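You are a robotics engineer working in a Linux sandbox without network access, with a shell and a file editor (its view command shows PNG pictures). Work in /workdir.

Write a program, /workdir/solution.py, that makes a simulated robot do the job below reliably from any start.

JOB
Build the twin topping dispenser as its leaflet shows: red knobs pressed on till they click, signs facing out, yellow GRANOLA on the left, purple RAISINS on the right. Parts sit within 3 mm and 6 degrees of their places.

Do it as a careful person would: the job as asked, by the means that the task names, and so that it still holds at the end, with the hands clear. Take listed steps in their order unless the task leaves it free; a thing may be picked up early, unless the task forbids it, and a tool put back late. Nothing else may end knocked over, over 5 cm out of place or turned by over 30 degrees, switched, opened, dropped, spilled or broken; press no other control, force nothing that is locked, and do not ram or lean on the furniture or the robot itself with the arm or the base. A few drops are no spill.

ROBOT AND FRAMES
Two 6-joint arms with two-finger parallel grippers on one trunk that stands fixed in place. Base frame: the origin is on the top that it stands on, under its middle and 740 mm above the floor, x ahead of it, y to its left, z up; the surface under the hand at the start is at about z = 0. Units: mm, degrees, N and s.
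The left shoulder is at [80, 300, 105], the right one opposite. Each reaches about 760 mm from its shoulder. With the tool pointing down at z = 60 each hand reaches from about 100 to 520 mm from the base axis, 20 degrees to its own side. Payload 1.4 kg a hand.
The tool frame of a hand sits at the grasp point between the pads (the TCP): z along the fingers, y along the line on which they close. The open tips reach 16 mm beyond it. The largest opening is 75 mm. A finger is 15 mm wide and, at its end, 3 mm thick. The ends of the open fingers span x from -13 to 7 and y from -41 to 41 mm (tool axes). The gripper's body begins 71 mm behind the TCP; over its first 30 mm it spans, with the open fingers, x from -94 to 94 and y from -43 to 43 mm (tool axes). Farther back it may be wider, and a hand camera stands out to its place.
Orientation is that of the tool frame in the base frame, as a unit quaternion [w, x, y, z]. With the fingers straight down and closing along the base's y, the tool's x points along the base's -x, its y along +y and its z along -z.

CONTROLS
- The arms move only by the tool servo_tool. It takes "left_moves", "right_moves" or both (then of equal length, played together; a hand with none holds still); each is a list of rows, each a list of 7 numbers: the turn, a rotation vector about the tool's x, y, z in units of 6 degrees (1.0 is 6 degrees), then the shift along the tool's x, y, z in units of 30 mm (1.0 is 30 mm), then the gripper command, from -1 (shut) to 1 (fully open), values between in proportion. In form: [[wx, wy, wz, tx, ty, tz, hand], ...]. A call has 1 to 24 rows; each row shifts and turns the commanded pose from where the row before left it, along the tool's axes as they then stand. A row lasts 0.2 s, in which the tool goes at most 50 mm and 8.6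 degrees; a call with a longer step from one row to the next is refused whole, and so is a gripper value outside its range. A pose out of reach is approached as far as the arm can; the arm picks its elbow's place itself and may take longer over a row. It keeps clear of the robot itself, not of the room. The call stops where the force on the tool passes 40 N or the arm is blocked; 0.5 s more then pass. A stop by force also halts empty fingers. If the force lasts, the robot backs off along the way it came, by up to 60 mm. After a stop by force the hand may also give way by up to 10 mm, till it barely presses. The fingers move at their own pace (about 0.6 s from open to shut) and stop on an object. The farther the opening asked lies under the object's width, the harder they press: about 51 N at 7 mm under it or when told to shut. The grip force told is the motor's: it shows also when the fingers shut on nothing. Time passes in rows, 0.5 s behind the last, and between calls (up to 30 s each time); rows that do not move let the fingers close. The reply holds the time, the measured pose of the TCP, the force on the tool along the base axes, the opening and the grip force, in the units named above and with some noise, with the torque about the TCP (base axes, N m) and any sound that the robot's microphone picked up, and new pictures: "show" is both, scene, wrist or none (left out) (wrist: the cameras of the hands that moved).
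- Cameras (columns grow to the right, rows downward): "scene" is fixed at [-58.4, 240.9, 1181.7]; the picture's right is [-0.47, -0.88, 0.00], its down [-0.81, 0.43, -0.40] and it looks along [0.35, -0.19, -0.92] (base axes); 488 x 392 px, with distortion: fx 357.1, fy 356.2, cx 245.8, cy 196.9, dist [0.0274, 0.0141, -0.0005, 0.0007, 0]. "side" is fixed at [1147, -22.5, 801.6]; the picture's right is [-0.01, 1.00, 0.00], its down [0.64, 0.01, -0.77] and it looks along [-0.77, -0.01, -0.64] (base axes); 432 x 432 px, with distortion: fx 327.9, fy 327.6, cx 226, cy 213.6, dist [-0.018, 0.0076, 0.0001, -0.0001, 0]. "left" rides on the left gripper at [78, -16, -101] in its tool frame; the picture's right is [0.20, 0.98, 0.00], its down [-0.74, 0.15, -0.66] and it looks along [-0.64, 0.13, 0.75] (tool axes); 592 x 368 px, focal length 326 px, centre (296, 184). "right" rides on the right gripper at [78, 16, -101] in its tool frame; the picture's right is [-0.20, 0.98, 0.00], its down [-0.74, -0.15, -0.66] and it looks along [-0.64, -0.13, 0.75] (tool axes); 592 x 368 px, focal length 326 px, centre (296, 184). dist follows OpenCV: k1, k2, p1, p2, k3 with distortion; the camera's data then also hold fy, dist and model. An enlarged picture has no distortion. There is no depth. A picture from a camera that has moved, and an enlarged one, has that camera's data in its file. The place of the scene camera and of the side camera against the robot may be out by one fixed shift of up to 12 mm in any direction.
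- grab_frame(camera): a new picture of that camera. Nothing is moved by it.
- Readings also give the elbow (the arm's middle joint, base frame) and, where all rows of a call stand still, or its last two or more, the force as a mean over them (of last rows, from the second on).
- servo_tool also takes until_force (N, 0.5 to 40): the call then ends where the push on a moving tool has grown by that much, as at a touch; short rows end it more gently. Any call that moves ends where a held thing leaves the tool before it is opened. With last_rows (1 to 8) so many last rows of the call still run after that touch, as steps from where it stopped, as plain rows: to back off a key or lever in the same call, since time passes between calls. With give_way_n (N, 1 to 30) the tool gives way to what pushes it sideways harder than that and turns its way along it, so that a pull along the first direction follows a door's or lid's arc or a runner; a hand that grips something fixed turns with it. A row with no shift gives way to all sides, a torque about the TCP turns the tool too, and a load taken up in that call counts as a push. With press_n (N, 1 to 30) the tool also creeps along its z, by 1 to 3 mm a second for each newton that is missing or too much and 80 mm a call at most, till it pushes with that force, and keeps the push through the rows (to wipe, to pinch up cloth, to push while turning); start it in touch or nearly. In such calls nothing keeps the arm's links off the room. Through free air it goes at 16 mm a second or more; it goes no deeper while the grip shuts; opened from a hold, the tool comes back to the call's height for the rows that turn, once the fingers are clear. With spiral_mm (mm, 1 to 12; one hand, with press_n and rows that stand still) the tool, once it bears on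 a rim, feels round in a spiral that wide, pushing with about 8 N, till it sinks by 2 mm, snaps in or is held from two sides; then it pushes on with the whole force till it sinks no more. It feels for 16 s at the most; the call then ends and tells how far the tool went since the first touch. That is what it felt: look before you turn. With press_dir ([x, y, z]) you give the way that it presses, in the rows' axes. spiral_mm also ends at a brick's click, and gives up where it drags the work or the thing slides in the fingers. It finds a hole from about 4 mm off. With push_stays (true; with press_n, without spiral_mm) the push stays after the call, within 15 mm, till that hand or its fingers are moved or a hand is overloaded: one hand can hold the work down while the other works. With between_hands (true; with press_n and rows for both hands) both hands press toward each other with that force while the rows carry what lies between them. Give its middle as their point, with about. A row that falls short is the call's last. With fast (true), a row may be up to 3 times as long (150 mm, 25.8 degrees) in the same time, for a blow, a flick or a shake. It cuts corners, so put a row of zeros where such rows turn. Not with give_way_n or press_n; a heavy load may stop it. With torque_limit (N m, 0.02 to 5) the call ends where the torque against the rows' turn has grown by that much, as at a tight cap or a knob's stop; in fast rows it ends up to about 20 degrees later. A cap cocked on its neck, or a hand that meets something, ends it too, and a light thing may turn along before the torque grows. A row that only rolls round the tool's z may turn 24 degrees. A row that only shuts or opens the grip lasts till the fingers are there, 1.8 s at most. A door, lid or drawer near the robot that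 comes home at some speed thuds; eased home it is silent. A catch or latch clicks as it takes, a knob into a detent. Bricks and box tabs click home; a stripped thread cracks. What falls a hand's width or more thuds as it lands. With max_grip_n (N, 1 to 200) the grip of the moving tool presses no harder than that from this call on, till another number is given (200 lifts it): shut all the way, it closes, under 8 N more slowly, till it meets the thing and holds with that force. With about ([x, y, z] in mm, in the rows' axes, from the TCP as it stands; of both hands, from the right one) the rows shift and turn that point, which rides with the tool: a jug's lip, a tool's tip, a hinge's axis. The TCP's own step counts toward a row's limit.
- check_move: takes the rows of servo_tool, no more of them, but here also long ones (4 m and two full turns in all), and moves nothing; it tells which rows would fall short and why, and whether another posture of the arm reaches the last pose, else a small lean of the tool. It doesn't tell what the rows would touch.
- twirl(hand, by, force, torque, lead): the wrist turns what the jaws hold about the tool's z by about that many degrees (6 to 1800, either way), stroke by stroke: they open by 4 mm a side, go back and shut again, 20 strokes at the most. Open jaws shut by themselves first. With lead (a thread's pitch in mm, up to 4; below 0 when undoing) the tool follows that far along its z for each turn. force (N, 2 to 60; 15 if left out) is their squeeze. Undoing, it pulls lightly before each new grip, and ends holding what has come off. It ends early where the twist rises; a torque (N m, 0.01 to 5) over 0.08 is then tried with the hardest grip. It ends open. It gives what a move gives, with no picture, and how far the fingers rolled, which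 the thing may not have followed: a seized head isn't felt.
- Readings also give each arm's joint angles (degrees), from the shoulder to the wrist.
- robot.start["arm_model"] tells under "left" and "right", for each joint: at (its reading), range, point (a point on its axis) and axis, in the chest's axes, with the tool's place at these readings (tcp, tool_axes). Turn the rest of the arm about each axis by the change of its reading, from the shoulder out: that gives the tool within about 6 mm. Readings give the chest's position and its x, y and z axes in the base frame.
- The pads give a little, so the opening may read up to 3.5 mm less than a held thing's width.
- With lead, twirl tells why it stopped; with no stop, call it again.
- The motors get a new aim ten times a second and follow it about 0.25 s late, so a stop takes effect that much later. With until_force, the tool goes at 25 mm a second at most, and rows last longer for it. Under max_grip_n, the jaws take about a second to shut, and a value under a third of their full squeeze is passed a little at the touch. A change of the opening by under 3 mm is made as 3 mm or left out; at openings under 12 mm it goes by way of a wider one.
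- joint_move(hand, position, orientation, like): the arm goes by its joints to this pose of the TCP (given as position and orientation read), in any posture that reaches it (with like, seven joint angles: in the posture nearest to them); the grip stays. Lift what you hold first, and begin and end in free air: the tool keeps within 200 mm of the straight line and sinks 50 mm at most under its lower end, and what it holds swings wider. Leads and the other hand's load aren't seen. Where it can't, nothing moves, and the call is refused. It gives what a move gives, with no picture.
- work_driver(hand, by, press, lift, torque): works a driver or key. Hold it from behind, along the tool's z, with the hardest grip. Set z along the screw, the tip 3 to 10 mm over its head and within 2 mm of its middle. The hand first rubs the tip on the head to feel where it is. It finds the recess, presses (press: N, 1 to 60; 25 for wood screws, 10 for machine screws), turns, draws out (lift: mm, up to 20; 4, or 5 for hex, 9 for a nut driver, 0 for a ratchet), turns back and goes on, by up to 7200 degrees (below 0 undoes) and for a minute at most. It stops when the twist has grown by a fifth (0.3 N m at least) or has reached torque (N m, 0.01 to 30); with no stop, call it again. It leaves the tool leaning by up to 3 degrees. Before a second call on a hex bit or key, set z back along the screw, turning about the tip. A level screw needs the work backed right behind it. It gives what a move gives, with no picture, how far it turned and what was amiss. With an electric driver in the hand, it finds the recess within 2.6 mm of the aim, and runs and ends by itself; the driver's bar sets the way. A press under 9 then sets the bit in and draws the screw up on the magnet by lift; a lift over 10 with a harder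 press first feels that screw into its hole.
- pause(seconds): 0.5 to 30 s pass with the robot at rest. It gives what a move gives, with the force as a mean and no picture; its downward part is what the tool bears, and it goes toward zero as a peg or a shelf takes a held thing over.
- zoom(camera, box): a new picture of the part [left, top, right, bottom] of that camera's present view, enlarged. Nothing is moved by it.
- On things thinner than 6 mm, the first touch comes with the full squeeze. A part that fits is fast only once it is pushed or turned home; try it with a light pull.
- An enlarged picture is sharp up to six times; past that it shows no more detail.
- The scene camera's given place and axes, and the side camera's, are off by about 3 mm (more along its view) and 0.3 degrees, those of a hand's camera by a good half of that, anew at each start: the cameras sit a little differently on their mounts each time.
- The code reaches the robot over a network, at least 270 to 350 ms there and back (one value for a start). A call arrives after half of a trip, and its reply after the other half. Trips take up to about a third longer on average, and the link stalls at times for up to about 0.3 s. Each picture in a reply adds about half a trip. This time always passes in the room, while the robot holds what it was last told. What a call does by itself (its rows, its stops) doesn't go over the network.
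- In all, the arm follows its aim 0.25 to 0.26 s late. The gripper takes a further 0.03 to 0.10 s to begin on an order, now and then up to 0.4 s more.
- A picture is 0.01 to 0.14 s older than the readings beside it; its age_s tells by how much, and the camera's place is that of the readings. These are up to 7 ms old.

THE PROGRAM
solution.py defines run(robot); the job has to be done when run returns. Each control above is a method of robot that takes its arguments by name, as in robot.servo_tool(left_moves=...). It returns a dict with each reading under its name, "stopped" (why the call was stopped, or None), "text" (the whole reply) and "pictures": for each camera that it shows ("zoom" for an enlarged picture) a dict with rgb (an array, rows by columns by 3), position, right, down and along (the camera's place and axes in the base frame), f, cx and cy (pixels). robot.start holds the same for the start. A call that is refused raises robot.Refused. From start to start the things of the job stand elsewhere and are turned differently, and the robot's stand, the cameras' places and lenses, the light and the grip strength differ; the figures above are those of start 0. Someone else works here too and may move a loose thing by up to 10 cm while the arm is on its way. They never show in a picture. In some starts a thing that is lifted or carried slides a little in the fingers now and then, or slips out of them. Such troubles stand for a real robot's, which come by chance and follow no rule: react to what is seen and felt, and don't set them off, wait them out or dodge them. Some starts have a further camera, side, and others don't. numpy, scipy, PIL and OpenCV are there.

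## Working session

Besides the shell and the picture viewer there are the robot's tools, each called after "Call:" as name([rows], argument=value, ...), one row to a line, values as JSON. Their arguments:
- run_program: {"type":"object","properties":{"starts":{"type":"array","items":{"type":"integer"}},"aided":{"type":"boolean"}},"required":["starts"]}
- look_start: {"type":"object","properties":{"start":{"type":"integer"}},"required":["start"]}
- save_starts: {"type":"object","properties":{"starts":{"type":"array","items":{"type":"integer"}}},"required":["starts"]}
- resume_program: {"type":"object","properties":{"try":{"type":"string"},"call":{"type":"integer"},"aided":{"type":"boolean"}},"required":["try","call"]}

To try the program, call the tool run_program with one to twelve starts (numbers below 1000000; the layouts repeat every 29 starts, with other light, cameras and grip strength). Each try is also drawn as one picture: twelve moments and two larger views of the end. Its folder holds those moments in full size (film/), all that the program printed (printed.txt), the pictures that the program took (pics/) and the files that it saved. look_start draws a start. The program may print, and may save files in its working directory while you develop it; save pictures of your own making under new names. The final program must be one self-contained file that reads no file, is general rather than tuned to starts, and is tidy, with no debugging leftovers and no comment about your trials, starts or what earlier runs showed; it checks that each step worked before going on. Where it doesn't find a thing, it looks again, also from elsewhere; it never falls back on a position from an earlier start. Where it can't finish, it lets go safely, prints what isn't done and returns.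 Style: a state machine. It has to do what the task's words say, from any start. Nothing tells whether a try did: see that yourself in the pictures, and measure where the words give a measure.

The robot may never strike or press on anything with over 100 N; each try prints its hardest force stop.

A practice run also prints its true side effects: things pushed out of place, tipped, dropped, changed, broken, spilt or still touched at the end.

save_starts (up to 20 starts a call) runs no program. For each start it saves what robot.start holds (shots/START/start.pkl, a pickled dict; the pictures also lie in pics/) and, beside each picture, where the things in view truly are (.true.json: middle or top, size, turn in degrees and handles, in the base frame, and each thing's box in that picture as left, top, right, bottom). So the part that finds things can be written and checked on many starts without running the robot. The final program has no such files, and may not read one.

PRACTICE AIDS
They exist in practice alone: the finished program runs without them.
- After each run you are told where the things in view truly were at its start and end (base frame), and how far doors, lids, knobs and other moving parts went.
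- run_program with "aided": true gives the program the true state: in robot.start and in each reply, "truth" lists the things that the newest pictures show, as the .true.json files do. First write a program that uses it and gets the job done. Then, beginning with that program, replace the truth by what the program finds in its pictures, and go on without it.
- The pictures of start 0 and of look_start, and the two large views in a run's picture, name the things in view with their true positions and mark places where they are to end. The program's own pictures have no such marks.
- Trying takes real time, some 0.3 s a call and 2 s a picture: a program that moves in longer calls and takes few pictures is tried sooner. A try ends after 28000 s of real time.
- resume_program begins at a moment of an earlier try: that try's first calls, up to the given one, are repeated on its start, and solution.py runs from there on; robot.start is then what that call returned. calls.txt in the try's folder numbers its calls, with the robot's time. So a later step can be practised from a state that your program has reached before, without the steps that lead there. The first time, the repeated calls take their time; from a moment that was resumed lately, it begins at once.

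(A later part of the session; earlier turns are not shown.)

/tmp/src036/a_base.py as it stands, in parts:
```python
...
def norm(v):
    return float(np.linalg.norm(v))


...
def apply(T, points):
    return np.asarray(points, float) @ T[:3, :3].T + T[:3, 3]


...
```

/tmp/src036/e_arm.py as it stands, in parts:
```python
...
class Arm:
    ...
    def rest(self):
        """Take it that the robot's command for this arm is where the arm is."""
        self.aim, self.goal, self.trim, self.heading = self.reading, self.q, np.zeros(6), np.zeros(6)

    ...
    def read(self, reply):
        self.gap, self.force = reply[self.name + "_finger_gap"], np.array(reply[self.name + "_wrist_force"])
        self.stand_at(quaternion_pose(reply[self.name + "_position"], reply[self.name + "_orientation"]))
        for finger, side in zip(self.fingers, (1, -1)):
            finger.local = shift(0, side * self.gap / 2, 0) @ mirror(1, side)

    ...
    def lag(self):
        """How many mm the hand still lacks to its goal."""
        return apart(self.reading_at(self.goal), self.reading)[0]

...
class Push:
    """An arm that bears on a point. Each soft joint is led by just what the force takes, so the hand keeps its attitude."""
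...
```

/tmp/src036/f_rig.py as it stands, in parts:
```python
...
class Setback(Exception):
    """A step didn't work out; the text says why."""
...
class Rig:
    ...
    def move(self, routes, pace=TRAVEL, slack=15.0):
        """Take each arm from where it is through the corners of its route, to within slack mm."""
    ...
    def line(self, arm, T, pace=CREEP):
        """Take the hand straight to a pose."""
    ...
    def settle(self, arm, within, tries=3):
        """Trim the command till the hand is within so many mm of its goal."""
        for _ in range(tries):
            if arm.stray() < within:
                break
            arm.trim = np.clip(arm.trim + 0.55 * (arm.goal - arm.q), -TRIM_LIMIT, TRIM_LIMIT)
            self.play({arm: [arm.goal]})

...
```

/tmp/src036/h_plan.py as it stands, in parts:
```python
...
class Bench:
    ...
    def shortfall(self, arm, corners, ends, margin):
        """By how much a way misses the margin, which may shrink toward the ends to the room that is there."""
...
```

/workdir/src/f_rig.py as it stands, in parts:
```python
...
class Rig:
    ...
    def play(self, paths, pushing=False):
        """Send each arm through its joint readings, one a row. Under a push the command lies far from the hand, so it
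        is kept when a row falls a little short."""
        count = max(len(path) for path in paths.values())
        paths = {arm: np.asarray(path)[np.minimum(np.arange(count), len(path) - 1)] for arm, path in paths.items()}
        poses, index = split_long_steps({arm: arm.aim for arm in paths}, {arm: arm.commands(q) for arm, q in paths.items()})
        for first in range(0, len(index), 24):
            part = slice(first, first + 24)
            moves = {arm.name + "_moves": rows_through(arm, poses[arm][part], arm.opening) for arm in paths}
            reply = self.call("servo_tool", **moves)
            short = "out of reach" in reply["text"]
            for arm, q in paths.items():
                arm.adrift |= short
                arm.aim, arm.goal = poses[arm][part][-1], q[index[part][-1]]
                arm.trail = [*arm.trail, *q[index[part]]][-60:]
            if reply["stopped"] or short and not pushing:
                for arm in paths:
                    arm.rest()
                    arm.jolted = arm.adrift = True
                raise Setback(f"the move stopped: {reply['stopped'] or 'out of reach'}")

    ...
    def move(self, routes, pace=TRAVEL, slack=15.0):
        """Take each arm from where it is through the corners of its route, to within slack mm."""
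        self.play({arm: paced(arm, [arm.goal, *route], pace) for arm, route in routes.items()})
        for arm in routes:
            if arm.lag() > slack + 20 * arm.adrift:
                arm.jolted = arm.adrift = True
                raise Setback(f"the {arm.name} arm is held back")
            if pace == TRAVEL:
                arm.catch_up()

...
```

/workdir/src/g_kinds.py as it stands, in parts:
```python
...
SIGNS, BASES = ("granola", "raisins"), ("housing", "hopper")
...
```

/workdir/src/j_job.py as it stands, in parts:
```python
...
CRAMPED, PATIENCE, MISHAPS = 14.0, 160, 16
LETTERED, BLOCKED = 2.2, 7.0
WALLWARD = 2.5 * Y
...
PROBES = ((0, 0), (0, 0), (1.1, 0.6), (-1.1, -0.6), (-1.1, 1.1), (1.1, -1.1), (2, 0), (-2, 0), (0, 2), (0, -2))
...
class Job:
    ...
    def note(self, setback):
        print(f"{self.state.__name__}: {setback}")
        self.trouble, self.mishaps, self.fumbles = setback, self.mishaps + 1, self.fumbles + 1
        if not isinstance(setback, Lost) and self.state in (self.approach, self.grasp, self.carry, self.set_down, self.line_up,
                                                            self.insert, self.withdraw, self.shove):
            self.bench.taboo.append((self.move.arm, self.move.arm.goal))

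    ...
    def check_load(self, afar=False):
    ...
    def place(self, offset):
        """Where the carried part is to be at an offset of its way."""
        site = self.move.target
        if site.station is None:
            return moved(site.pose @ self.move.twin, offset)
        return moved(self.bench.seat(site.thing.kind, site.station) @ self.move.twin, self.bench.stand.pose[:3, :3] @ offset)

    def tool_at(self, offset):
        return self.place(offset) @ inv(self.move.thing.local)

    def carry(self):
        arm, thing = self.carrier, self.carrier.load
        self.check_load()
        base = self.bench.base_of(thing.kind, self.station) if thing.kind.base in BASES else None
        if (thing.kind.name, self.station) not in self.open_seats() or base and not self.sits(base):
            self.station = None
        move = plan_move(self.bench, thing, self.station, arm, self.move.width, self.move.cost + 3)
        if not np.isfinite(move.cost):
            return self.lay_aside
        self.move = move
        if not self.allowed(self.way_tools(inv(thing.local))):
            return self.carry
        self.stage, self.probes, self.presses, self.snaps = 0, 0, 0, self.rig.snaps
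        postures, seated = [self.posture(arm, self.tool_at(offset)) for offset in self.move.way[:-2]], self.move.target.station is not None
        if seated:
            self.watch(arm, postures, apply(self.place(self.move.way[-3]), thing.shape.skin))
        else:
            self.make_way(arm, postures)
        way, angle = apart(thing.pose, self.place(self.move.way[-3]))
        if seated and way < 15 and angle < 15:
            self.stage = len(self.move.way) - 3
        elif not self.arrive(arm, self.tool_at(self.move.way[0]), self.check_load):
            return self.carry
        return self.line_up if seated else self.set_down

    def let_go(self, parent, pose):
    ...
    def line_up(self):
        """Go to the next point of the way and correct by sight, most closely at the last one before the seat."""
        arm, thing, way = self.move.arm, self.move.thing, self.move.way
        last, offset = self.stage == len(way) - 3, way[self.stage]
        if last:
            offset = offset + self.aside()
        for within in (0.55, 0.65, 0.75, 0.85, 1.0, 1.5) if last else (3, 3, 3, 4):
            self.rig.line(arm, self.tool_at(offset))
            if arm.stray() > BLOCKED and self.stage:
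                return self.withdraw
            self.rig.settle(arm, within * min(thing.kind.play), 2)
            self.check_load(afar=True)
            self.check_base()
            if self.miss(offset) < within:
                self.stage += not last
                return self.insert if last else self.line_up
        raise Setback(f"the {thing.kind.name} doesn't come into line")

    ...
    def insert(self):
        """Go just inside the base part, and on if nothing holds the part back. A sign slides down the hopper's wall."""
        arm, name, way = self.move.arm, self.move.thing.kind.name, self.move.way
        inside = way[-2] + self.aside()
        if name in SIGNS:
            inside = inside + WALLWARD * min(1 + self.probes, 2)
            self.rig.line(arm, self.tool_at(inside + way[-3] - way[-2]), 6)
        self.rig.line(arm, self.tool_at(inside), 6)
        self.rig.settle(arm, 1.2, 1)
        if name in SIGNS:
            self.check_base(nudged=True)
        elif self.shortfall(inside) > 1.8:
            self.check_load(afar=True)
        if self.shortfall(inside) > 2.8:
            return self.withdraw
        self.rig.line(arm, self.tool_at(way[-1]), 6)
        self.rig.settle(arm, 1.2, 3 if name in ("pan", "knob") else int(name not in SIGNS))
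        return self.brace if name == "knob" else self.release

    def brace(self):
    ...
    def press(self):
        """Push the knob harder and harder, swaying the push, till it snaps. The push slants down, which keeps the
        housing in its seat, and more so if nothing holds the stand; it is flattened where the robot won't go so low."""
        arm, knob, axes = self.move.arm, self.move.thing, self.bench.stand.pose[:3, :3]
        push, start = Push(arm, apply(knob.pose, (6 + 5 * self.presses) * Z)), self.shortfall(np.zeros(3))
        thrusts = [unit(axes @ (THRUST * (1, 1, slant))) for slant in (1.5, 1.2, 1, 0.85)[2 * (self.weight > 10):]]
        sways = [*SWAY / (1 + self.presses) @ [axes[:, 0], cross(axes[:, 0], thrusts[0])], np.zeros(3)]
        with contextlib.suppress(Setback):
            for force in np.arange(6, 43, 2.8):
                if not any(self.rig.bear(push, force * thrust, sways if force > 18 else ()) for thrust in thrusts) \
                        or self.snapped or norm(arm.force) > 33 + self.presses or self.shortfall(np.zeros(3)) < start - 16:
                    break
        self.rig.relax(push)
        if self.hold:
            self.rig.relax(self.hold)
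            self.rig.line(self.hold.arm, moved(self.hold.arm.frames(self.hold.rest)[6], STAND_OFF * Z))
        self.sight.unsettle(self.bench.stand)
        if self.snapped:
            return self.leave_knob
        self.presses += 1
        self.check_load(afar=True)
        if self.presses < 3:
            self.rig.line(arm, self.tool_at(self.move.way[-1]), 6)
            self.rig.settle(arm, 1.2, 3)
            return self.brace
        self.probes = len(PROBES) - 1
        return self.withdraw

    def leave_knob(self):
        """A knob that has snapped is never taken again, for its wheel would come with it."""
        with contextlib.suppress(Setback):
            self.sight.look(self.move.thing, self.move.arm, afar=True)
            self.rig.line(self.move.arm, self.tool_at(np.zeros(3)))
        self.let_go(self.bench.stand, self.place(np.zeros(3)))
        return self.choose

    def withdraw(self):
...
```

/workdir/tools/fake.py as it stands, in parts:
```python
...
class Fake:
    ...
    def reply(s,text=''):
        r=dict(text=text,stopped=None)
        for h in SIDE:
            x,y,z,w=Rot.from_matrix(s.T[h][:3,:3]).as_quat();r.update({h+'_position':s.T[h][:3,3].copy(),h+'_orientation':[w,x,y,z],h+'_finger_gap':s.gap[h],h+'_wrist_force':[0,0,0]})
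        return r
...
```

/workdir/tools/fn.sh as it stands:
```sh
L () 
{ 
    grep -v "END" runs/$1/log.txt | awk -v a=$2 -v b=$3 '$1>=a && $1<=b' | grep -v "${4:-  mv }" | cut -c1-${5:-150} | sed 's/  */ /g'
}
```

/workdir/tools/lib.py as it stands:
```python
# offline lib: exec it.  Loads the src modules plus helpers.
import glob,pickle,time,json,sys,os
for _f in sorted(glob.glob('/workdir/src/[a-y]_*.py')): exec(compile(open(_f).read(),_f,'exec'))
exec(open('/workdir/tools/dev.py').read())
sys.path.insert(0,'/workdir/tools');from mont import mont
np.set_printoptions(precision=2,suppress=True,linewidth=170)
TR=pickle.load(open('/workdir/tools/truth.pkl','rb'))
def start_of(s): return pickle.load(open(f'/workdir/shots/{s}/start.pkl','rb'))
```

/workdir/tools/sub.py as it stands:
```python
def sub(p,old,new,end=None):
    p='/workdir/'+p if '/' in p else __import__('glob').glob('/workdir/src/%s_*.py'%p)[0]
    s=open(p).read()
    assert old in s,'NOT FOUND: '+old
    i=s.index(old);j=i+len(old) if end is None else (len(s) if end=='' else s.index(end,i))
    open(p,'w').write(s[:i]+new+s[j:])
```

```bash
cd /workdir && . tools/fn.sh; L 036_start88 775 900 "xxxx" 170 | head -75
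```

```text
 776.3 c553 mv r n3 lag [ -1.3 1.9 0.1 -4.1 -5.6 -10.2] F [-2.8 -1.7 13.1] gap 0.0
 778.2 c555 mv r n4 lag [ -4.2 4.6 1.3 -11.6 -13.7 -21.2] F [ 0.6 -0.1 21.1] gap 0.0
 780.1 c557 mv r n4 lag [ -6.1 6.6 1.4 -17.1 -21.4 -29.4] F [-0.9 -0.9 26.6] gap 0.0
 780.1 c557 == press knob left st 1 cost 0.6 w 42 [ 0.0 -32.0 0.0] [ 0.0 -4.0 0.0] cpu 87
 782.2 c559 mv l n5 lag [ 3.6 1.3 0.0 -2.6 1.4 -20.8] F [-1.0 1.6 2.5] gap 40.6
 784.3 c561 mv l n4 lag [ 5.9 2.1 -0.3 -6.9 1.8 -35.6] F [2.6 1.9 2.0] gap 40.6
 786.0 c563 mv l n3 lag [ 7.5 2.5 0.0 -9.5 1.3 -46.4] F [ 0.5 13.5 5.0] gap 40.6
 787.7 c565 mv l n3 lag [ 9.6 3.0 0.2 -12.6 2.2 -58.9] F [-0.2 15.7 7.0] gap 40.6
 789.4 c567 mv l n3 lag [ 11.4 3.5 0.3 -15.2 3.7 -70.0] F [ 1.2 15.7 8.3] gap 40.6
 792.9 c569 mv l n12 lag [ 13.6 4.1 0.3 -18.8 5.5 -82.6] F [ 2.0 11.4 7.9] gap 40.6
 796.4 c571 mv l n12 lag [ 15.2 4.4 0.4 -21.3 7.5 -92.1] F [ 0.9 19.2 11.2] gap 40.6
 800.0 c573 mv l n12 lag [ 17.3 4.8 0.2 -25.4 10.0 -103.3] F [ 1.4 19.0 11.7] gap 40.6
 803.5 c575 mv l n12 lag [ 18.9 5.4 0.4 -28.2 12.2 -112.3] F [ 1.6 22.4 11.5] gap 40.6
 807.0 c577 mv l n12 lag [ 21.1 5.7 0.6 -31.9 15.3 -123.9] F [ 1.4 22.6 13.2] gap 40.6
 810.6 c579 mv l n12 lag [ 22.7 6.3 -0.1 -35.9 18.4 -133.9] F [ 2.4 21.4 14.2] gap 40.6
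 814.1 c581 mv l n12 lag [ 25.1 6.6 0.4 -36.8 22.3 -146.5] F [ 3.6 22.9 15.0] gap 40.6
 815.9 c583 STOP stopped in row 4 (left hand): the force on the tool passed its limit at 40 N (the readings are from after the stop); the commanded pose is now the measur
 817.7 c584 mv r n5 lag [ -5.6 6.7 1.9 -13.6 -16.3 -35.3] F [ 0.9 1.0 -0.6] gap 0.0
 819.5 c585 TEXT right hand out of reach, approached as far as the arm can: row 5 (row 5: joint 4 at its end (1 is at the shoulder); short by 5.0 mm and 0.0 degrees)
 819.5 c585 PRINT press: the move stopped: out of reach
 819.5 c585 == recover knob left st 1 cost 0.6 w 42 [ 0.0 -32.0 0.0] [ 0.0 -4.0 0.0] cpu 87
 820.5 c586 mv l n1 lag [-0.2 -0.0 -0.3 -1.4 0.9 -1.3] F [0.7 4.5 1.0] gap 40.6
 822.3 c587 mv l n5 lag [-1.7 -0.6 -0.6 1.7 3.6 5.8] F [ 0.5 -2.2 0.4] gap 40.6
 823.3 c588 mv r n1 lag [ 0.0 0.0 0.0 -0.0 -0.0 0.0] F [-0.5 0.3 -1.8] gap 0.0
 825.5 c589 mv r n7 lag [ 0.1 0.2 0.0 -0.1 -0.7 -1.8] F [ 0.6 -0.6 -0.1] gap 0.0
 825.5 c589 == survey cpu 87
 838.7 c592 mv l n49 lag [ -3.3 -1.6 -0.7 3.2 19.3 -31.4] F [-1.3 -0.3 -3.5] gap 40.6
 838.7 c592 PRINT survey: the left arm is held back
 838.7 c592 == recover knob left st 1 cost 0.6 w 42 [ 0.0 -32.0 0.0] [ 0.0 -4.0 0.0] cpu 87
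 839.8 c593 mv l n1 lag [ -2.9 -1.4 -0.5 0.5 19.1 -31.5] F [-1.7 0.4 -6.3] gap 40.6
 842.6 c594 mv l n10 lag [ -4.0 -0.5 -0.3 -0.6 26.0 -37.6] F [ 0.7 1.2 -0.8] gap 40.6
 842.6 c594 PRINT back_off: the left arm is held back
 843.7 c595 mv l n1 lag [ -4.5 0.1 -0.0 1.3 30.4 -39.6] F [-1.5 1.9 -3.3] gap 40.6
 847.6 c596 mv l n15 lag [ -4.0 -0.5 -0.1 -0.6 27.8 -37.5] F [-1.0 2.6 3.9] gap 40.6
 847.6 c596 PRINT back_off: the left arm is held back
 848.6 c597 mv l n1 lag [ -4.4 0.3 -0.2 -0.3 30.2 -37.0] F [-1.5 1.6 -3.3] gap 40.6
 850.3 c598 TEXT left hand out of reach, approached as far as the arm can: row 4 (row 4: the arm can't take that pose from this posture; short by 4.0 mm and 2.0 degrees)
 850.3 c598 PRINT back_off: the move stopped: out of reach
 851.3 c599 mv l n1 lag [ 0.2 -0.3 0.0 -2.6 -2.9 1.8] F [-0.1 0.5 -1.3] gap 40.6
 856.1 c600 mv l n20 lag [-0.3 0.8 -0.1 0.2 -0.6 -4.8] F [ 0.5 -0.4 -0.7] gap 40.6
 856.1 c600 == survey cpu 88
 857.4 c601 mv l n2 lag [-0.4 0.6 0.1 0.4 -0.2 -4.5] F [-0.6 -1.0 -2.6] gap 40.6
 864.3 c603 mv r n25 lag [ 0.3 -0.2 0.2 -0.6 -2.6 -3.9] F [-2.2 -1.2 4.9] gap 0.0
 864.3 c612 == lay_aside knob left st 1 cost 0.6 w 42 [ 0.0 -32.0 0.0] [ 0.0 -4.0 0.0] cpu 89
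 877.2 c614 mv l n28 lag [-0.1 -0.4 -0.4 -1.1 0.3 -2.1] F [-5.1 5.6 -1.9] gap 40.6
 879.0 c615 mv l n5 lag [ 0.1 -0.1 -0.2 -1.1 1.3 -1.7] F [-0.1 0.4 -1.2] gap 40.6
 879.0 c615 FORGET knob [301.0 -1.4 18.8]
 880.0 c616 mv l n1 lag [ 0.2 0.2 -0.1 -1.5 2.0 -1.4] F [0.0 0.0 0.0] gap 58.7
 881.8 c617 mv l n5 lag [ 0.4 0.3 -0.1 -2.8 2.5 -1.2] F [-2.6 3.8 -1.6] gap 58.7
 881.8 c617 == survey cpu 89
 894.5 c620 mv l n51 lag [ 0.1 -0.5 -0.3 -2.1 2.7 -1.1] F [-1.4 1.4 5.1] gap 58.7
 894.5 c629 ADD knob [299.8 -3.5 14.5] 1.43 
 894.5 c629 == choose cpu 91
 894.5 c629 == confirm cpu 91
```

```bash
cd /workdir && cat > /tmp/e1.py <<'E'
exec(open('/workdir/tools/sub.py').read())
sub('f','''            if reply["stopped"] or short and not pushing:
                for arm in paths:
                    arm.rest()
                    arm.jolted = arm.adrift = True
''','''            if reply["stopped"] or short and not pushing:
                for arm in self.arms.values() if reply["stopped"] else paths:
                    arm.rest()
                    arm.jolted, arm.adrift = arm.jolted or arm in paths, True
''')
sub('f','slack + 20 * arm.adrift','slack + 40 * arm.adrift')
sub('j','LETTERED, BLOCKED = 2.2, 7.0','LETTERED, BLOCKED, BUTTED = 2.2, 7.0, 2.8')
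sub('j','(0.55, 0.65, 0.75, 0.85, 1.0, 1.5) if last else (3, 3, 3, 4)','(0.55, 0.65, 0.75, 0.85, 1.0, 1.1, 1.2, 1.5, 1.8) if last else (3, 3, 3, 4, 4)')
sub('j','''        if self.shortfall(inside) > 2.8:
            return self.withdraw
        self.rig.line(arm, self.tool_at(way[-1]), 6)
        self.rig.settle(arm, 1.2, 3 if name in ("pan", "knob") else int(name not in SIGNS))
        return self.brace if name == "knob" else self.release
''','''        if self.shortfall(inside) > BUTTED or name == "knob" and arm.lag() > BUTTED:
            return self.withdraw
        self.rig.line(arm, self.tool_at(way[-1]), 6)
        self.rig.settle(arm, 1.2, 3 if name in ("pan", "knob") else int(name not in SIGNS))
        if name == "knob":
            return self.withdraw if arm.lag() > 1.3 * BUTTED else self.brace
        return self.release
''')
sub('j','''        push, start = Push(arm, apply(knob.pose, (6 + 5 * self.presses) * Z)), self.shortfall(np.zeros(3))''','''        push, start = Push(arm, apply(knob.pose, (6 + 5 * (self.presses % 3)) * Z)), self.shortfall(np.zeros(3))''')
sub('j','SWAY / (1 + self.presses) @','SWAY / (1 + self.presses % 3) @')
sub('j','norm(arm.force) > 33 + self.presses or','norm(arm.force) > min(26 + 3 * self.presses, 34) or')
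sub('j','''        self.presses += 1
        self.check_load(afar=True)
        if self.presses < 3:
            self.rig.line(arm, self.tool_at(self.move.way[-1]), 6)
            self.rig.settle(arm, 1.2, 3)
            return self.brace
        self.probes = len(PROBES) - 1
        return self.withdraw
''','''        self.presses += 1
        self.probes = len(PROBES) - 1 if self.presses % 4 == 0 else 0
        self.check_load(afar=True)
        return self.withdraw
''')
sub('j','self.stage, self.probes, self.presses, self.snaps = 0, 0, 0, self.rig.snaps','self.stage, self.probes, self.snaps = 0, 0, self.rig.snaps')
E
python /tmp/e1.py; grep -n "presses" src/*.py; cat src/h_plan.py | sed -n 1,260p
```

```text
src/h_plan.py:414:    """Tool poses, fingertips and forces with which one arm can hold the stand down while the other presses a knob,
src/j_job.py:28:        self.blind_spots, self.reviews, self.presses, self.weight, self.misreads, self.snaps = [], 0, 0, 0, 0, np.inf
src/j_job.py:541:        push, start = Push(arm, apply(knob.pose, (6 + 5 * (self.presses % 3)) * Z)), self.shortfall(np.zeros(3))
src/j_job.py:543:        sways = [*SWAY / (1 + self.presses % 3) @ [axes[:, 0], cross(axes[:, 0], thrusts[0])], np.zeros(3)]
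src/j_job.py:547:                        or self.snapped or norm(arm.force) > min(26 + 3 * self.presses, 34) or self.shortfall(np.zeros(3)) < start - 16:
src/j_job.py:556:        self.presses += 1
src/j_job.py:557:        self.probes = len(PROBES) - 1 if self.presses % 4 == 0 else 0


# ---------------------------------------------------------------- room, routes and holds

ROOMY = 45.0
CLUTTER_HEIGHT = 170.0
STAND_OFF = 28.0
LIFT = np.array(downward((20, 10, 5)), float)
VIA_POSTURES = np.array([(-10, 85, 60), (-15, 68, 55), (-25, 55, 45), (10, 55, 55), (-45, 92, 75)], float)


def ball_gaps(balls, others):
    """For each ball, the gap to the nearest of the other balls."""
    a, b = balls[..., :3], others[..., :3]
    square = (a ** 2).sum(-1)[..., None] - 2 * a @ np.swapaxes(b, -1, -2) + (b ** 2).sum(-1)[..., None, :]
    return (np.sqrt(np.maximum(square, 0)) - others[..., None, :, 3]).min(-1) - balls[..., 3]


def thing_gaps(balls, things):
    """For each ball, the gap to the nearest of the things, up to ROOMY."""
    rows = balls.reshape(-1, 4)
    gap, size = np.full(len(rows), ROOMY), (rows[:, :3] ** 2).sum(1)
    for thing in things:
        middle = thing.middle
        near = np.flatnonzero(size - 2 * rows[:, :3] @ middle + middle @ middle < (thing.shape.radius + ROOMY + rows[:, 3]) ** 2)
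        if len(near):
            distance = thing.shape.distance(apply(inv(thing.pose), rows[near, :3]))
            gap[near] = np.minimum(gap[near], distance - rows[near, 3])
    return gap.reshape(balls.shape[:-1])


def skin_balls(shape):
    return np.c_[shape.skin, np.zeros(len(shape.skin))]


def backward(tools, out=Z):
    """The direction in which an open hand comes away from a hold."""
    return unit(out - tools[..., :3, 2])


def lifted(q, via, share):
    """Postures with the shoulder, elbow and wrist bent by a share toward those of a via."""
    return q + share * np.isin(range(6), (1, 2, 3)) * (np.r_[0, via, 0, 0] - q)


def spare(width, letting_go=False):
    """The opening with which a hand comes to or leaves a thing of this width."""
    return np.clip(width + (9 if letting_go else 18), NARROWEST, WIDEST)


class Chart:
    """Where the scene camera has seen bare table, and where something unknown of up to CLUTTER_HEIGHT."""

    LOW, CELL, SIZE = np.array([-400.0, -1200.0]), 4.0, (400, 600)
    UNSEEN, BARE, TAKEN = range(3)

    def __init__(self, camera):
        self.camera, self.cells = camera, np.full(self.SIZE, self.UNSEEN, np.uint8)
        self.measure()

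    def measure(self):
        taken = np.uint8(self.cells == self.TAKEN)
        bulky = cv2.morphologyEx(taken, cv2.MORPH_OPEN, cv2.getStructuringElement(cv2.MORPH_ELLIPSE, (11, 11)))
        self.distances = {name: self.CELL * cv2.distanceTransform(np.uint8(free), cv2.DIST_L2, 3).clip(0, 999)
                          for name, free in dict(taken=taken == 0, bulky=bulky == 0, doubtful=self.cells == self.BARE).items()}

    def update(self, view, things):
        """What the robot hides in this view stays as it was."""
        own = np.zeros(view.sight.shape, np.uint8)
        for thing in things:
            outline = view.project(apply(thing.pose, thing.shape.hull))[0]
            cv2.fillConvexPoly(own, cv2.convexHull(outline.round().astype(np.int32)), 1)
        own, robot = cv2.dilate(own, np.ones((13, 13))), cv2.dilate(np.uint8(view.sight < 9999), np.ones((21, 21)))
        known = robot | own
        levels = cv2.GaussianBlur(view.levels(), (0, 0), 1.0)
        slope = np.hypot(cv2.Sobel(levels, -1, 1, 0), cv2.Sobel(levels, -1, 0, 1)).max(2) / 8
        marks, _ = ndimage.label((slope > max(2.2, 7 * view.grain())) & (known == 0))
        busy = cv2.dilate(np.uint8((np.bincount(marks.ravel()) > 25)[marks] & (marks > 0)), np.ones((7, 7)))
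        areas, _ = ndimage.label((busy | known) == 0)
        rim = cv2.dilate(own, np.ones((5, 5))) > own
        touching = np.bincount(areas[rim], minlength=areas.max() + 1) > 20
        blobs, _ = ndimage.label(~(touching[areas] & (areas > 0)) & (known == 0))
        hugging = np.bincount(blobs[rim], minlength=blobs.max() + 1)
        free = (np.bincount(blobs.ravel()) < 300 + 14 * hugging)[blobs] | (blobs == 0)
        seen = np.uint8(np.where(robot, self.UNSEEN, np.where(free, self.BARE, self.TAKEN)))
        grid = np.dstack([np.moveaxis(np.indices(self.SIZE), 0, -1) * self.CELL + self.LOW, np.zeros(self.SIZE)])
        cells = cv2.remap(seen, np.float32(view.project(grid)[0]), None, cv2.INTER_NEAREST, borderValue=self.TAKEN)
        self.cells = np.where(cells == self.UNSEEN, self.cells, cells)
        self.measure()

    def gaps(self, balls, what="taken"):
        """For each ball, how far it is at least from unknown things, from the bulky ones alone, or from all that is
        doubtful, unseen table included."""
        eye = self.camera.pose[:3, 3]
        scale = eye[2] / np.maximum(eye[2] - balls[..., 2], 100)
        shadow = eye[:2] + (balls[..., :2] - eye[:2]) * scale[..., None]
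        i, j = np.moveaxis(np.clip((shadow - self.LOW) / self.CELL + 0.5, 0, np.subtract(self.SIZE, 1)).astype(int), -1, 0)
        aside = self.distances[what][i, j] / scale
        if what != "doubtful":
            aside = np.maximum(aside, 130 - np.hypot(balls[..., 0] - 60, np.abs(balls[..., 1]) - 300))
        return np.maximum(aside, balls[..., 2] - CLUTTER_HEIGHT) - balls[..., 3]


class Bench:
    """What stands on the table, and how much room that leaves to the arms."""

    def __init__(self, rig):
        self.rig, self.kinds, self.things = rig, make_kinds(), []
        self.random = np.random.default_rng(0)
        self.taboo, self.chart, self.lost, self.busy = [], Chart(rig.cameras["scene"]), [], np.zeros((0, 3))

    def all(self, name):
        return [t for t in self.things if t.kind.name == name]

    @property
    def stand(self):
        return self.all("stand")[0]

    def body_gaps(self, arm, balls):
        """For each posture, the gap between the arm and the rest of the robot, leaving out the other arm."""
        hand, links = balls[..., :-LINK_COUNT:2, :], balls[..., -LINK_COUNT:, :]
        return np.min([ball_gaps(hand, KEEP_OUT).min(-1), ball_gaps(hand, links[..., :len(LINK_BALLS[1]), :]).min(-1) + 3,
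                       ball_gaps(links, MAST).min(-1) + 10], axis=0)

    def room(self, arm, q):
        """For each posture, the least gap around the arm and its load as things now stand."""
        balls = arm.balls(q, arm.opening if arm.load is None else arm.gap)
        other = self.rig.arms[OTHER[arm.name]]
        if arm.load is not None:
            balls = np.concatenate([carry(arm.frames(q)[..., 6, :, :] @ arm.load.local, skin_balls(arm.load.shape)), balls], -2)
        return np.minimum(self.own_room(arm, balls), ball_gaps(balls[..., ::2, :], other.balls(other.q, other.gap)[::2]).min(-1) - 15)

    def own_room(self, arm, balls):
        """For each posture, the least gap around an arm's balls if the other arm is left out."""
        gaps = np.minimum(thing_gaps(balls, [t for t in self.things if t is not arm.load]), balls[..., 2] - balls[..., 3])
        return np.minimum(np.minimum(gaps, np.maximum(self.chart.gaps(balls) + 15, 12)).min(-1), self.body_gaps(arm, balls))

    def shortfall(self, arm, corners, ends, margin):
        """By how much a way misses the margin, which may shrink toward the ends to the room that is there."""
        q = np.vstack([corners[0], paced(arm, corners, 20)])
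        if leeway(q).min() < min(leeway(q[[0, -1]]).min(), 2) - 0.5:
            return np.inf
        way = np.cumsum(np.r_[0, np.linalg.norm(np.diff(arm.reading_at(q)[:, :3, 3], axis=0), axis=1)])
        need = np.minimum(np.minimum(ends[0] + margin / 200 * way, ends[1] + margin / 200 * (way[-1] - way)) - 2, margin)
        return (need - self.room(arm, q)).max()

    def escape(self, arm, start, swing):
        """Grow a tree of small steps out of a tight spot till the way up, and outward by swing degrees, is free."""
        nodes, parents, needs, tried = [start], [0], [min(self.room(arm, start[None])[0] - 1.5, 14)], np.zeros(1)
        for _ in range(40):
            q = np.array(nodes)
            above = lifted(q, VIA_POSTURES[2], 1)
            above[:, 0] = np.clip(above[:, 0] + swing * SIDE[arm.name], -140, 140)
            worth = np.linalg.norm(q - above, axis=1) - 2 * np.array(needs) + 6 * tried + self.random.normal(0, 2, len(q))
            chosen = np.argsort(worth)[:8]
            k = chosen[0]
            if self.shortfall(arm, [q[k], above[k]], (needs[k] + 2, ROOMY), 14) <= 0:
                corners = [above[k]]
                while k:
                    corners.append(q[k])
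                    k = parents[k]
                return corners[::-1]
            tried[chosen] += 1
            source = np.repeat(chosen, 10)
            step = self.random.normal(0, (1.6, 1.6, 2, 3.5, 3.5, 5), (len(source), 6)) + 2 * unit(above - q)[source]
            rooms = self.room(arm, q[source] + np.multiply.outer((0.5, 1), step))
            good = np.flatnonzero((rooms.min(0) > np.array(needs)[source]) & (leeway(q[source] + step) > 1.5))
            nodes += list(q[source[good]] + step[good])
            parents += list(source[good])
            needs += [min(max(needs[source[i]], rooms[1, i] - 5), 14) for i in good]
            tried = np.pad(tried, (0, len(good)))
        return []

    def arch(self, arm, start, goal, margin):
        """The corners of the shortest way over the via postures that keeps the margin, or None."""
        ends = self.room(arm, np.array([start, goal]))
        routes = [[start, goal]]
        for via, a, b in itertools.product(VIA_POSTURES, (0, 0.3, 0.6, 1), (0, 0.3, 0.6, 1)):
            routes += [[start, *(lifted(q, via, share) for q, share in ((start, a), (goal, b)) if share), goal]] * bool(a + b)
        routes.sort(key=lambda corners: np.linalg.norm(np.diff(corners, axis=0), axis=1).sum())
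        return next((corners[1:] for corners in routes if self.shortfall(arm, corners, ends, margin) <= 0), None)

    def route(self, arm, goal):
        """Corners in joint space that lead the arm to the goal with room to spare."""
        corners = self.arch(arm, arm.goal, goal, 26)
        for swing in (0, 40):
            if not corners:
                up, down = ([q, *self.escape(arm, q, swing)] for q in (arm.goal, goal))
                middle = self.arch(arm, up[-1], down[-1], 11)
                corners = middle and up[1:] + middle + down[-2::-1]
        if not corners:
            raise Setback(f"the {arm.name} arm finds no free way")
        return corners

    def viewpoints(self, arm, point, near, far):
        """Postures from which the arm's camera has the point in its picture beyond the fingers, and its places."""
        q = self.random.uniform((-120, -60, 30, -20, -75, -110), (120, 75, 160, 88, 75, 110), (12000, 6))
        cameras = arm.frames(q)[:, 6] @ arm.camera.local
        eyes = cameras[:, :3, 3].copy()
        along, distance = unit(point - eyes), np.linalg.norm(point - eyes, axis=1)
        right = unit(cross(cameras[:, :3, 1], along))
        cameras[:, :3, :3] = np.stack([right, cross(along, right), along], -1)
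        aims = np.array([turn(X, -15) @ turn(Y, a) for a in (-22, -11, 0, 11, 22)])
        q = arm.solve(cameras @ aims[np.arange(len(q)) % len(aims)] @ inv(arm.camera.local))
        good = (leeway(q) > 6) & (distance > near) & (distance < far) & (along[:, 2] < -0.05) & (eyes[:, 2] > 70)
        return q[good], eyes[good]

    def exposure(self, eye, points, balls, but):
        """How many of the points neither the things nor the balls hide from an eye."""
        points = points[~shadowed(eye, points, balls)]
        for thing in self.things:
            if thing is not but and len(points) and shadowed(eye, points, np.r_[thing.middle, thing.shape.radius][None]).any():
                points = points[~thing.shape.hides(*(apply(inv(thing.pose), p) for p in (eye, points)))]
        return len(points)

    def vantage(self, arm, points, near, far, liking, postures=None):
        """The cost of the best posture from which the arm's camera sees the points, and that posture. Liking rates
        the lines of sight; the other arm is to be left room for its postures."""
        other, point = self.rig.arms[OTHER[arm.name]], points.mean(0)
        busy = other.balls(np.array([other.goal] if postures is None else postures), other.gap)
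        q, eyes = self.viewpoints(arm, point, near, far)
        frame, eye = point + 40 * np.vstack([np.eye(3), -np.eye(3)]), arm.camera.pose[:3, 3]
        covered = any(f.shape.hides(apply(inv(f.pose), eye), apply(inv(f.pose), frame)).any() for f in arm.fingers)
        if postures is not None and self.rig.sees(arm.name, frame) > 0.9 and not covered:
            q, eyes = np.vstack([q, arm.goal]), np.vstack([eyes, eye])
        way = np.linalg.norm(q - arm.goal, axis=1)
        cost = np.linalg.norm(eyes - point, axis=1) / far - liking(unit(eyes - point)) + np.minimum(way / 40, 0.6) + way / 400 \
            + np.maximum(150 - SIDE[arm.name] * eyes[:, 1], 0) / 200 * (postures is not None)
        index = np.argsort(cost)[:500]
        index = index[ball_gaps(arm.balls(q[index], arm.gap)[:, ::3], busy.reshape(-1, 4)[::3]).min(1, initial=999) > 75][:200]
        index = index[self.room(arm, q[index]) > 30][:60]
        blockers = np.vstack([busy[-1], FURNITURE])
        costs = [cost[k] - 4 * self.exposure(eyes[k], points, blockers, other.load) / len(points) for k in index]
        return (min(costs), q[index[np.argmin(costs)]]) if costs else (np.inf, arm.goal)

    def base_of(self, kind, station):
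        return next((base for base in self.all(kind.base) if base.station == station is not None), None)

    def seat(self, kind, station):
        """Where a part belongs, following the part that it sits on."""
        place, base = self.stand.pose @ shift(STATIONS[station], 0, 0), self.base_of(kind, station)
        if base is None:
            return place @ kind.seat
        own = base.kind.twin(base.pose, place @ base.kind.seat) @ inv(base.kind.seat)
        step = (apply(own, kind.seat[:3, 3]) - apply(place, kind.seat[:3, 3])) * ((0.5, 0.5, 1) if kind.name == "cover" else 1)
        yaw = 0 if base.kind.name == "wheel" else yaw_of(inv(place) @ own)
        at = apply(place, kind.seat[:3, 3]) + step
        seat = place @ turn(Z, yaw) @ kind.seat
        return moved(seat, at - seat[:3, 3])

    @contextlib.contextmanager
    def supposing(self, thing, station):
        """For a while, take a part to be in its seat."""
        local, thing.pose = thing.local, self.seat(thing.kind, station)
        try:
            yield
        finally:
            thing.local = local

    def free_spots(self, thing, count=7):
```

```bash
cd /workdir && cat > /tmp/e1.py <<'E'
exec(open('/workdir/tools/sub.py').read())
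sub('j','''        self.probes = len(PROBES) - 1 if self.presses % 4 == 0 else 0
        self.check_load(afar=True)
        return self.withdraw
''','''        self.check_load(afar=True)
        self.rig.line(arm, self.tool_at(self.move.way[self.stage]))
        if self.presses % 3 == 0:
            raise Setback("the knob doesn't snap")
        return self.carry
''')
sub('j','''self.insert, self.withdraw, self.shove):''','''self.insert, self.press, self.withdraw, self.shove):''')
sub('j','''        self.let_go(self.bench.stand, self.place(np.zeros(3)))
        return self.choose
''','''        self.presses = 0
        self.let_go(self.bench.stand, self.place(np.zeros(3)))
        return self.choose
''')
E
python /tmp/e1.py; sed -n 260,520p src/h_plan.py
```

```text
    def free_spots(self, thing, count=7):
        """Spots on the table, far apart, with room for the thing and a hand."""
        grid = np.array([(x, y, 25, 0) for x in range(100, 561, 20) for y in range(-640, 641, 20)], float)
        others = [t for t in self.things if t is not thing]
        size = 0.8 * thing.shape.radius + norm(thing.shape.middle[:2])
        gap = np.min([thing_gaps(grid + (0, 0, 0, size), others), ball_gaps(grid, FURNITURE) - size - 25,
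                      self.chart.gaps(grid, "doubtful") - size - 10], axis=0)
        spots = []
        worth = np.where(gap > min(12, gap.max() - 1), gap, -999)
        worth -= np.maximum(200 - np.linalg.norm(grid[:, None, :2] - self.busy[:, :2], axis=2).min(1, initial=999), 0)
        while len(spots) < count and worth.max() > -500:
            middle = 1 if len(spots) < 4 else 0.1
            spots.append(grid[np.argmax(worth - middle * 0.25 * np.abs(grid[:, 1]) - 0.1 * np.abs(grid[:, 0] - 300)), :2])
            worth[np.linalg.norm(grid[:, :2] - spots[-1], axis=1) < 90] = -999
        return spots


class Site:
    """A place where a thing may be taken or left. For each arm and hold it tells the cost, and the twin pose of the
    thing and the way that suit best."""

    def __init__(self, bench, thing, holds, pose=None, station=None, ways=None):
        kind = thing.kind
        self.bench, self.thing, self.station = bench, thing, station
        self.others = [t for t in bench.things if t is not thing]
        self.pose = pose if station is None else bench.seat(kind, station)
        self.own_ways = ways is None and station is not None
        self.ways = ways = kind.ways if self.own_ways else LIFT if ways is None else ways
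        if station is not None:
            ways = ways @ bench.stand.pose[:3, :3].T
        self.out = unit(ways[0, -3] - ways[0, -2])
        self.lenience = 3.0 * (np.arange(len(holds)) == 0) * thing.carried
        poses, widths, costs = (np.array(c) for c in zip(*holds))
        twin, way, hold = np.indices((len(kind.symmetry), len(ways), len(holds))).reshape(3, -1)
        tools = self.pose @ kind.symmetry[twin] @ poses[hold]
        self.shoving = plan_push(bench, thing, station, 17).cost if self.own_ways and kind.name == "pan" else 0
        extra = 0.5 * costs[hold] + np.array([self.way_cost(w) for w in ways])[way]
        total = np.array([self.rate(arm, tools, widths[hold], ways[way], hold, extra) for arm in bench.rig.arms.values()])
        total = total.reshape(2, -1, len(holds))
        self.cost, best = total.min(1), total.argmin(1)
        self.twin, self.way = kind.symmetry[best // len(ways)], best % len(ways)

    def way_cost(self, way):
        """A high release costs a little and a short one a push; the load has to pass the loose things and start in free air."""
        if not self.own_ways:
            return 0.0
        balls = carry(np.array([moved(self.pose, o) for o in np.linspace(way[0], way[1], 5)]), skin_balls(self.thing.shape))
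        loose = [t for t in self.others if t.parent is None and t is not self.bench.stand]
        gap = min(thing_gaps(balls, loose).min(), thing_gaps(balls[0], self.others).min() + 4,
                  ball_gaps(balls, FURNITURE).min())
        push = 4 + min(self.shoving, 60) if norm(way[-1, :2]) > 8 else 0
        return 0.08 * way[-1, 2] + push + (max(15 - gap, 0) / 8) ** 2 if gap > 4 else np.inf

    def rate(self, arm, tools, widths, ways, holds, extra):
        bench, held = self.bench, moved(tools, ways[:, -1])
        index = np.flatnonzero((tools[:, 2, 2] < 0.3) & np.isfinite(extra))
        index = index[leeway(arm.solve(held[index])) > 2]
        away, offsets = backward(tools[index], self.out), ways[index]
        stops = [moved(held[index], d * away) for d in (0, 12, STAND_OFF)] \
            + [moved(tools[index], offset) for offset in (offsets[:, 0], offsets[:, :2].mean(1), offsets[:, 1], offsets[:, -1])]
        q = arm.solve(np.stack(stops, 1))
        least = leeway(q).min(1)
        sight = apply(inv(arm.mount), (self.pose[:3, 3] - tools[index, :3, 3])[:, None] @ tools[index, :3, :3])[:, 0]
        cost = extra[index] + (np.maximum(16 - least, 0) / 9) ** 2 + (q[:, 0, 5] / 130) ** 2 + (q[:, 0, 4] / 110) ** 2 \
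            + 2 * ramp(np.abs(sight[:, 1]) / sight[:, 2].clip(1), 0.4, 0.8) ** 2
        if self.own_ways and self.thing.kind.name == "knob":
            led = q[:, 0] + arm.bend(q[:, 0], self.pose[:3, 3]) @ bench.stand.pose[:3, :3] @ (26 * THRUST)
            cost += (np.maximum(np.maximum(led - HIGH, LOW - led).max(1), 0) / 7) ** 2 \
                + 5 * ramp(-bench.body_gaps(arm, arm.balls(led, 0.0)), -15, 20)
        for failed in (posture for who, posture in bench.taboo if who is arm):
            cost += 6 * np.exp(-((q - failed) ** 2).sum(-1).min(1) / 15 ** 2)
        opening = np.where(np.arange(len(stops)) < 3, spare(widths[index], self.station is not None)[:, None],
                           np.where(widths[index] > 0, widths[index], NARROWEST)[:, None])
        keep = least > 2
        for part in (slice(0, 1), slice(1, None)):
            if part.start:
                keep &= best_few(np.where(keep, cost, np.inf), holds[index], 6)
            index, q, cost, opening = index[keep], q[keep], cost[keep], opening[keep]
            balls = arm.balls(q[:, part], opening[:, part])
            slack = np.minimum(balls[..., 3], 12) / 2
            gap = (thing_gaps(balls, self.others) - slack).min((1, 2), initial=99)
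            gap = np.minimum(gap, bench.body_gaps(arm, balls).min(1) - 3)
            floor = (balls[..., 2] - balls[..., 3] - slack).min((1, 2), initial=99)
            own = balls[:, :3 - part.start, :-LINK_COUNT]
            local = apply(inv(self.pose), own[..., :3] - ways[index, -1, None, None])
            fits = (self.thing.shape.distance(local) - own[..., 3]).min((1, 2), initial=99) > 0.7
            cost += 0.7 * (np.maximum(8 - gap, 0) / 5) ** 2
            for what, most, start in (("taken", 3, -8), ("bulky", 9, 0)):
                cost += most * ramp(-bench.chart.gaps(balls, what).min((1, 2), initial=99), start, 30)
            lenience = self.lenience[holds[index]]
            keep = (gap + lenience > 0.5) & (floor + lenience > -0.5) & (fits | (lenience > 0))
        total = np.full(len(tools), np.inf)
        total[index[keep]] = cost[keep]
        return total


def best_few(cost, groups, count):
    """Which costs are among the lowest few of their group."""
    order = np.lexsort((cost, groups))
    rank = np.arange(len(order)) - np.searchsorted(groups[order], groups[order])
    return (rank < count)[np.argsort(order)]


class Move:
    """One arm takes a thing with one hold at one site and leaves it at another."""

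    def __init__(self, cost, source, target, side, number, holds):
        self.cost, self.thing, self.target = cost, target.thing, target
        self.arm = list(target.bench.rig.arms.values())[side]
        self.hold, self.width = holds[number][:2]
        self.twin = target.twin[side, number]
        self.way = target.ways[target.way[side, number]]
        if target.own_ways:
            self.twin = self.thing.kind.lean @ self.twin
        if source is not None:
            self.hold, self.twin = source.twin[side, number] @ self.hold, self.twin @ inv(source.twin[side, number])


RELAY_COST = 4.0


def plan_push(bench, thing, station, short):
    """The move in which a hand pushes a pan home."""
    holds, start = thing.kind.pushes, -short - 6
    way = np.array([(0, start, 20), (0, start, 0), (0, start / 2, 0), (0, 0, 0)])
    site = Site(bench, thing, holds, station=station, ways=way[None])
    return Move(site.cost.min(), None, site, *np.unravel_index(site.cost.argmin(), site.cost.shape), holds)


def attitudes_down():
    return np.array([around @ turn(Y, 180 - lean) @ roll for lean in range(5, 78, 12)
                     for around in turns(Z, 18) for roll in turns(Z, 12)])


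def plan_drop(bench, arm):
    """A tool pose in which the load, however it hangs, is as upright as may be and just above a free spot."""
    load, attitudes = arm.load, attitudes_down()
    hang = attitudes @ load.local
    bottom = carry(hang, skin_balls(load.shape))[..., 2].min(1)
    hand = carry(attitudes, arm.hand_balls(arm.gap + 12))
    lowest = np.minimum((hand[..., 2] - hand[..., 3]).min(1) - 2, bottom)
    middles = hang[:, :2, :3] @ load.shape.middle + hang[:, :2, 3]
    tools = np.concatenate([moved(attitudes, np.c_[spot - middles, 2 - lowest]) for spot in bench.free_spots(load)])
    cost = np.resize(0.3 * (bottom - lowest) - 10 * hang[:, 2, 2], len(tools))
    q = arm.solve(np.stack([tools, moved(tools, STAND_OFF * Z)], 1))
    order = np.argsort(cost)
    order = order[leeway(q[order]).min(1) > 5][:300]
    order = order[bench.room(arm, q[order, 1]) > 12]
    if not len(order):
        raise Setback(f"there is no place for the {load.kind.name}")
    return tools[order[0]]


def plan_brace(bench, pusher, posture, station):
    """Tool poses, fingertips and forces with which one arm can hold the stand down while the other presses a knob,
    the best first."""
    arm, knob = bench.rig.arms[OTHER[pusher.name]], bench.seat(bench.kinds["knob"], station)[:3, 3]
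    lead = pusher.bend(posture, knob) @ bench.stand.pose[:3, :3] @ THRUST
    busy = pusher.balls(posture + np.outer((0, 18, 36), lead), 40.0).reshape(-1, 4)
    spots = np.array([(x, y, 85) for x in (-116, 0, 116) for y in (-22, 10, 42)] + [(x, -68, 9) for x in (-120, 0, 120)], float)
    worth = (1 - 0.55 * ramp(np.abs(spots[:, 0] - 1.5 * STATIONS[station]), 0, 230)) * (1 - 0.3 * ramp(spots[:, 1], 0, 50))
    attitudes = attitudes_down()
    fingers = carry(attitudes, arm.hand_balls(0.0)[:2 * len(FINGER_BALLS)])
    lowest = fingers[np.arange(len(fingers)), np.argmin(fingers[..., 2] - fingers[..., 3], axis=1)]
    spot, attitude = np.indices((len(spots), len(attitudes))).reshape(2, -1)
    tips = apply(bench.stand.pose, spots)[spot]
    tools = moved(attitudes[attitude], tips - lowest[attitude, :3] + lowest[attitude, 3:] * Z)
    q = arm.solve(np.stack([moved(tools, 9 * Z), moved(tools, STAND_OFF * Z)], 1))
    index = np.flatnonzero(leeway(q).min(1) > 4)
    bend = -arm.bend(q[index, 0], tips[index])[..., 2]
    force = np.minimum(22 / np.abs(bend).max(1), 25)
    led = q[index, 0] + 1.4 * force[:, None] * bend
    cost = (np.maximum(10 - leeway(led), 0) / 6) ** 2 + (q[index, 0, 5] / 130) ** 2 - worth[spot[index]] * force / 4
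    order = np.argsort(cost)
    order = order[(cost[order] < -0.5) & (leeway(led[order]) > 1)]
    for part in np.array_split(order, len(order) // 40 + 1):
        for postures in (led, q[index, 0], q[index, 1]):
            balls = arm.balls(postures[part], 0.0)[:, ::2]
            gaps = ball_gaps(balls, busy[::2]) + 40 * (np.linalg.norm(balls[..., :3] - arm.shoulder[:3, 3], axis=2) < 120)
            part = part[gaps.min(1, initial=99) > 28]
        part = part[np.all(bench.own_room(arm, arm.balls(q[index[part]], 0.0)) > (6.5, 10), axis=1)]
        part = part[bench.body_gaps(arm, arm.balls(led[part], 0.0)) > 0]
        if len(part):
            yield tools[index[part[0]]], tips[index[part[0]]], force[part[0]]


def plan_move(bench, thing, station, carrier=None, width=None, patience=6.0):
    """The first move that brings the thing to its seat, by way of the table if it has to be taken anew.
    With no station, the move that puts it on a free spot."""
    holds = thing.kind.holds if carrier is None else [(inv(thing.local), width, 0.0)]
    source = Site(bench, thing, holds, thing.pose) if carrier is None else None
    taking = source.cost if source else np.array([[0 if arm is carrier else np.inf] for arm in bench.rig.arms.values()])

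    def best_move(target, rest):
        total = taking + target.cost[:, :len(taking.T)] + rest
        return Move(total.min(), source, target, *np.unravel_index(total.argmin(), total.shape), holds)

    def spots():
        return [Site(bench, thing, holds, flat(x, y, yaw) @ rest) for x, y in bench.free_spots(thing)
                for rest in (thing.kind.rests if thing.tumbled else thing.kind.perches) for period in [thing.kind.period(rest)]
                for yaw in np.arange(0, period - 1, 45 if period > 180 else 30)]

    if station is None:
        return min((best_move(site, 0) for site in spots()), key=lambda move: move.cost)
    seat = Site(bench, thing, holds, station=station)
    direct, unbraced = best_move(seat, 0), np.zeros((2, 1))
    if thing.kind.name == "knob" and np.isfinite(direct.cost):
        if not next(plan_brace(bench, direct.arm, direct.arm.solve(seat.pose @ direct.twin @ direct.hold), station), None):
            unbraced[list(SIDE).index(direct.arm.name)] = 2 * RELAY_COST
            direct = best_move(seat, unbraced)
    penalty = RELAY_COST * (1 + thing.relays + (thing.kind.name in SIGNS))
    if direct.cost < patience + penalty - RELAY_COST or np.isinf(taking).all():
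        return direct
    if carrier is not None:
        holds = holds + thing.kind.holds
        seat = Site(bench, thing, holds, station=station)
    relays = spots()
    costs = np.array([site.cost.ravel() for site in relays])
    rest = (costs + (seat.cost + unbraced).ravel()).min(1) + penalty
    hops = np.array([(costs + row).min(1) for row in costs]) + penalty
    for _ in range(2):
        rest = np.minimum(rest, (hops + rest).min(1))
    return min([direct] + [best_move(site, value) for site, value in zip(relays, rest)], key=lambda move: move.cost)


def plan_rescue(bench):
    """A move for a sign or cover that the hoppers, once in their seats, would shut off from both hands; or None."""
    def cost(thing):
        return Site(bench, thing, thing.kind.holds, thing.pose).cost.min()

    hoppers, bench.busy = bench.all("hopper"), bench.stand.middle[None]
    for thing in [t for name in (*SIGNS, "cover") for t in bench.all(name) if t.parent is None and not t.relays]:
        with bench.supposing(hoppers[0], 0), bench.supposing(hoppers[-1], 1):
            later = cost(thing)
        if later > 2 * RELAY_COST:
            move = plan_move(bench, thing, None)
            if move.cost < later - RELAY_COST:
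                return move
    bench.busy = np.zeros((0, 3))
    return None


def plan_clearing(bench, plan, cost, thing, station):
    """A move that takes away the loose part which makes a plan cost so much, or None."""
    bench.busy = np.array([thing.middle, apply(bench.seat(thing.kind, station), thing.shape.middle)])
    options = []
    loose = [t for t in bench.things if t.parent is None or t.kind.name == "cover" and thing.parent is not None]
    for blocker in [t for t in loose if t is not thing and t.kind.holds and t.relays < 3]:
        if np.linalg.norm(bench.busy - blocker.middle, axis=1).min() < 150 + blocker.shape.radius:
            things, bench.things = bench.things, [t for t in bench.things if t is not blocker]
            eased, bench.things = plan().cost, things
            if eased + 2 * RELAY_COST < cost:
                move = plan_move(bench, blocker, None)
                options.append((eased + move.cost + 2 * RELAY_COST, move))
    total, move = min(options, key=lambda pair: pair[0], default=(np.inf, None))
    return move if total < cost else None
```

```bash
cd /workdir && (timeout 560 python tools/fake.py "[2,10,11,13]" > /tmp/f1.txt 2>&1 & timeout 560 python tools/fake.py "[16,18,19,21]" > /tmp/f2.txt 2>&1; wait); cat /tmp/f1.txt /tmp/f2.txt
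```

```text
2 t884 cpu93 RpanL5 panR1 RpanR13 panR5 PpanR0 chuR2 houR0 wheR2 wheR3 knoR0 RknoR4 knoR0 hopL1 RhopR5 hopR0 RraiR11 raiR3 RgraR11 graL2 covR0
10 t857 cpu106 panR1 RpanR7 panL2 chuR2 houR1 wheL3 wheR3 RknoL4 knoL0 RknoR4 knoR0 RhopL5 hopR0 RhopR7 hopR2 raiL2 graR2 covL0 covR0
11 t769 cpu41 panL2 panR6 PpanR0 chuR2 chuL2 houR0 houL0 wheL1 wheR1 knoR1 knoL1 hopL2 RhopR6 hopR1 raiL2 graR2 covL0 covR0
13 t766 cpu50 panR1 RpanL5 panL1 chuR2 chuL2 houL0 wheL1 wheR3 knoR1 knoR0 hopL1 RhopR6 hopL1 graL4 raiL3 covL0 covR0
16 t867 cpu73 RpanR5 panR0 RpanL10 panL2 chuL2 RchuL6 chuL2 houL0 houR0 wheR1 knoR0 knoR1 hopR3 RhopL7 hopR0 raiR4 RgraR10 graR2 covL0 covR0
18 t767 cpu56 panL1 RpanR6 panR1 chuL2 chuR2 houR0 houL1 wheR1 wheL2 knoR1 hopL3 RhopR6 hopR1 graL2 RraiR11 raiR3 covR0 covL0
19 t829 cpu97 panR6 PpanR2 panR5 PpanR0 chuR2 houR1 wheR1 knoL3 RknoR4 knoR0 hopR1 RhopR6 hopR0 RraiR11 raiR2 RgraR11 graR2 covR0
21 t761 cpu57 RpanL5 panL1 panR3 chuL2 chuR2 houL0 houR0 wheR3 wheL3 knoL0 knoR1 hopR1 RhopL6 hopL1 raiR2 RgraL11 graL3 covL0 covR0
```

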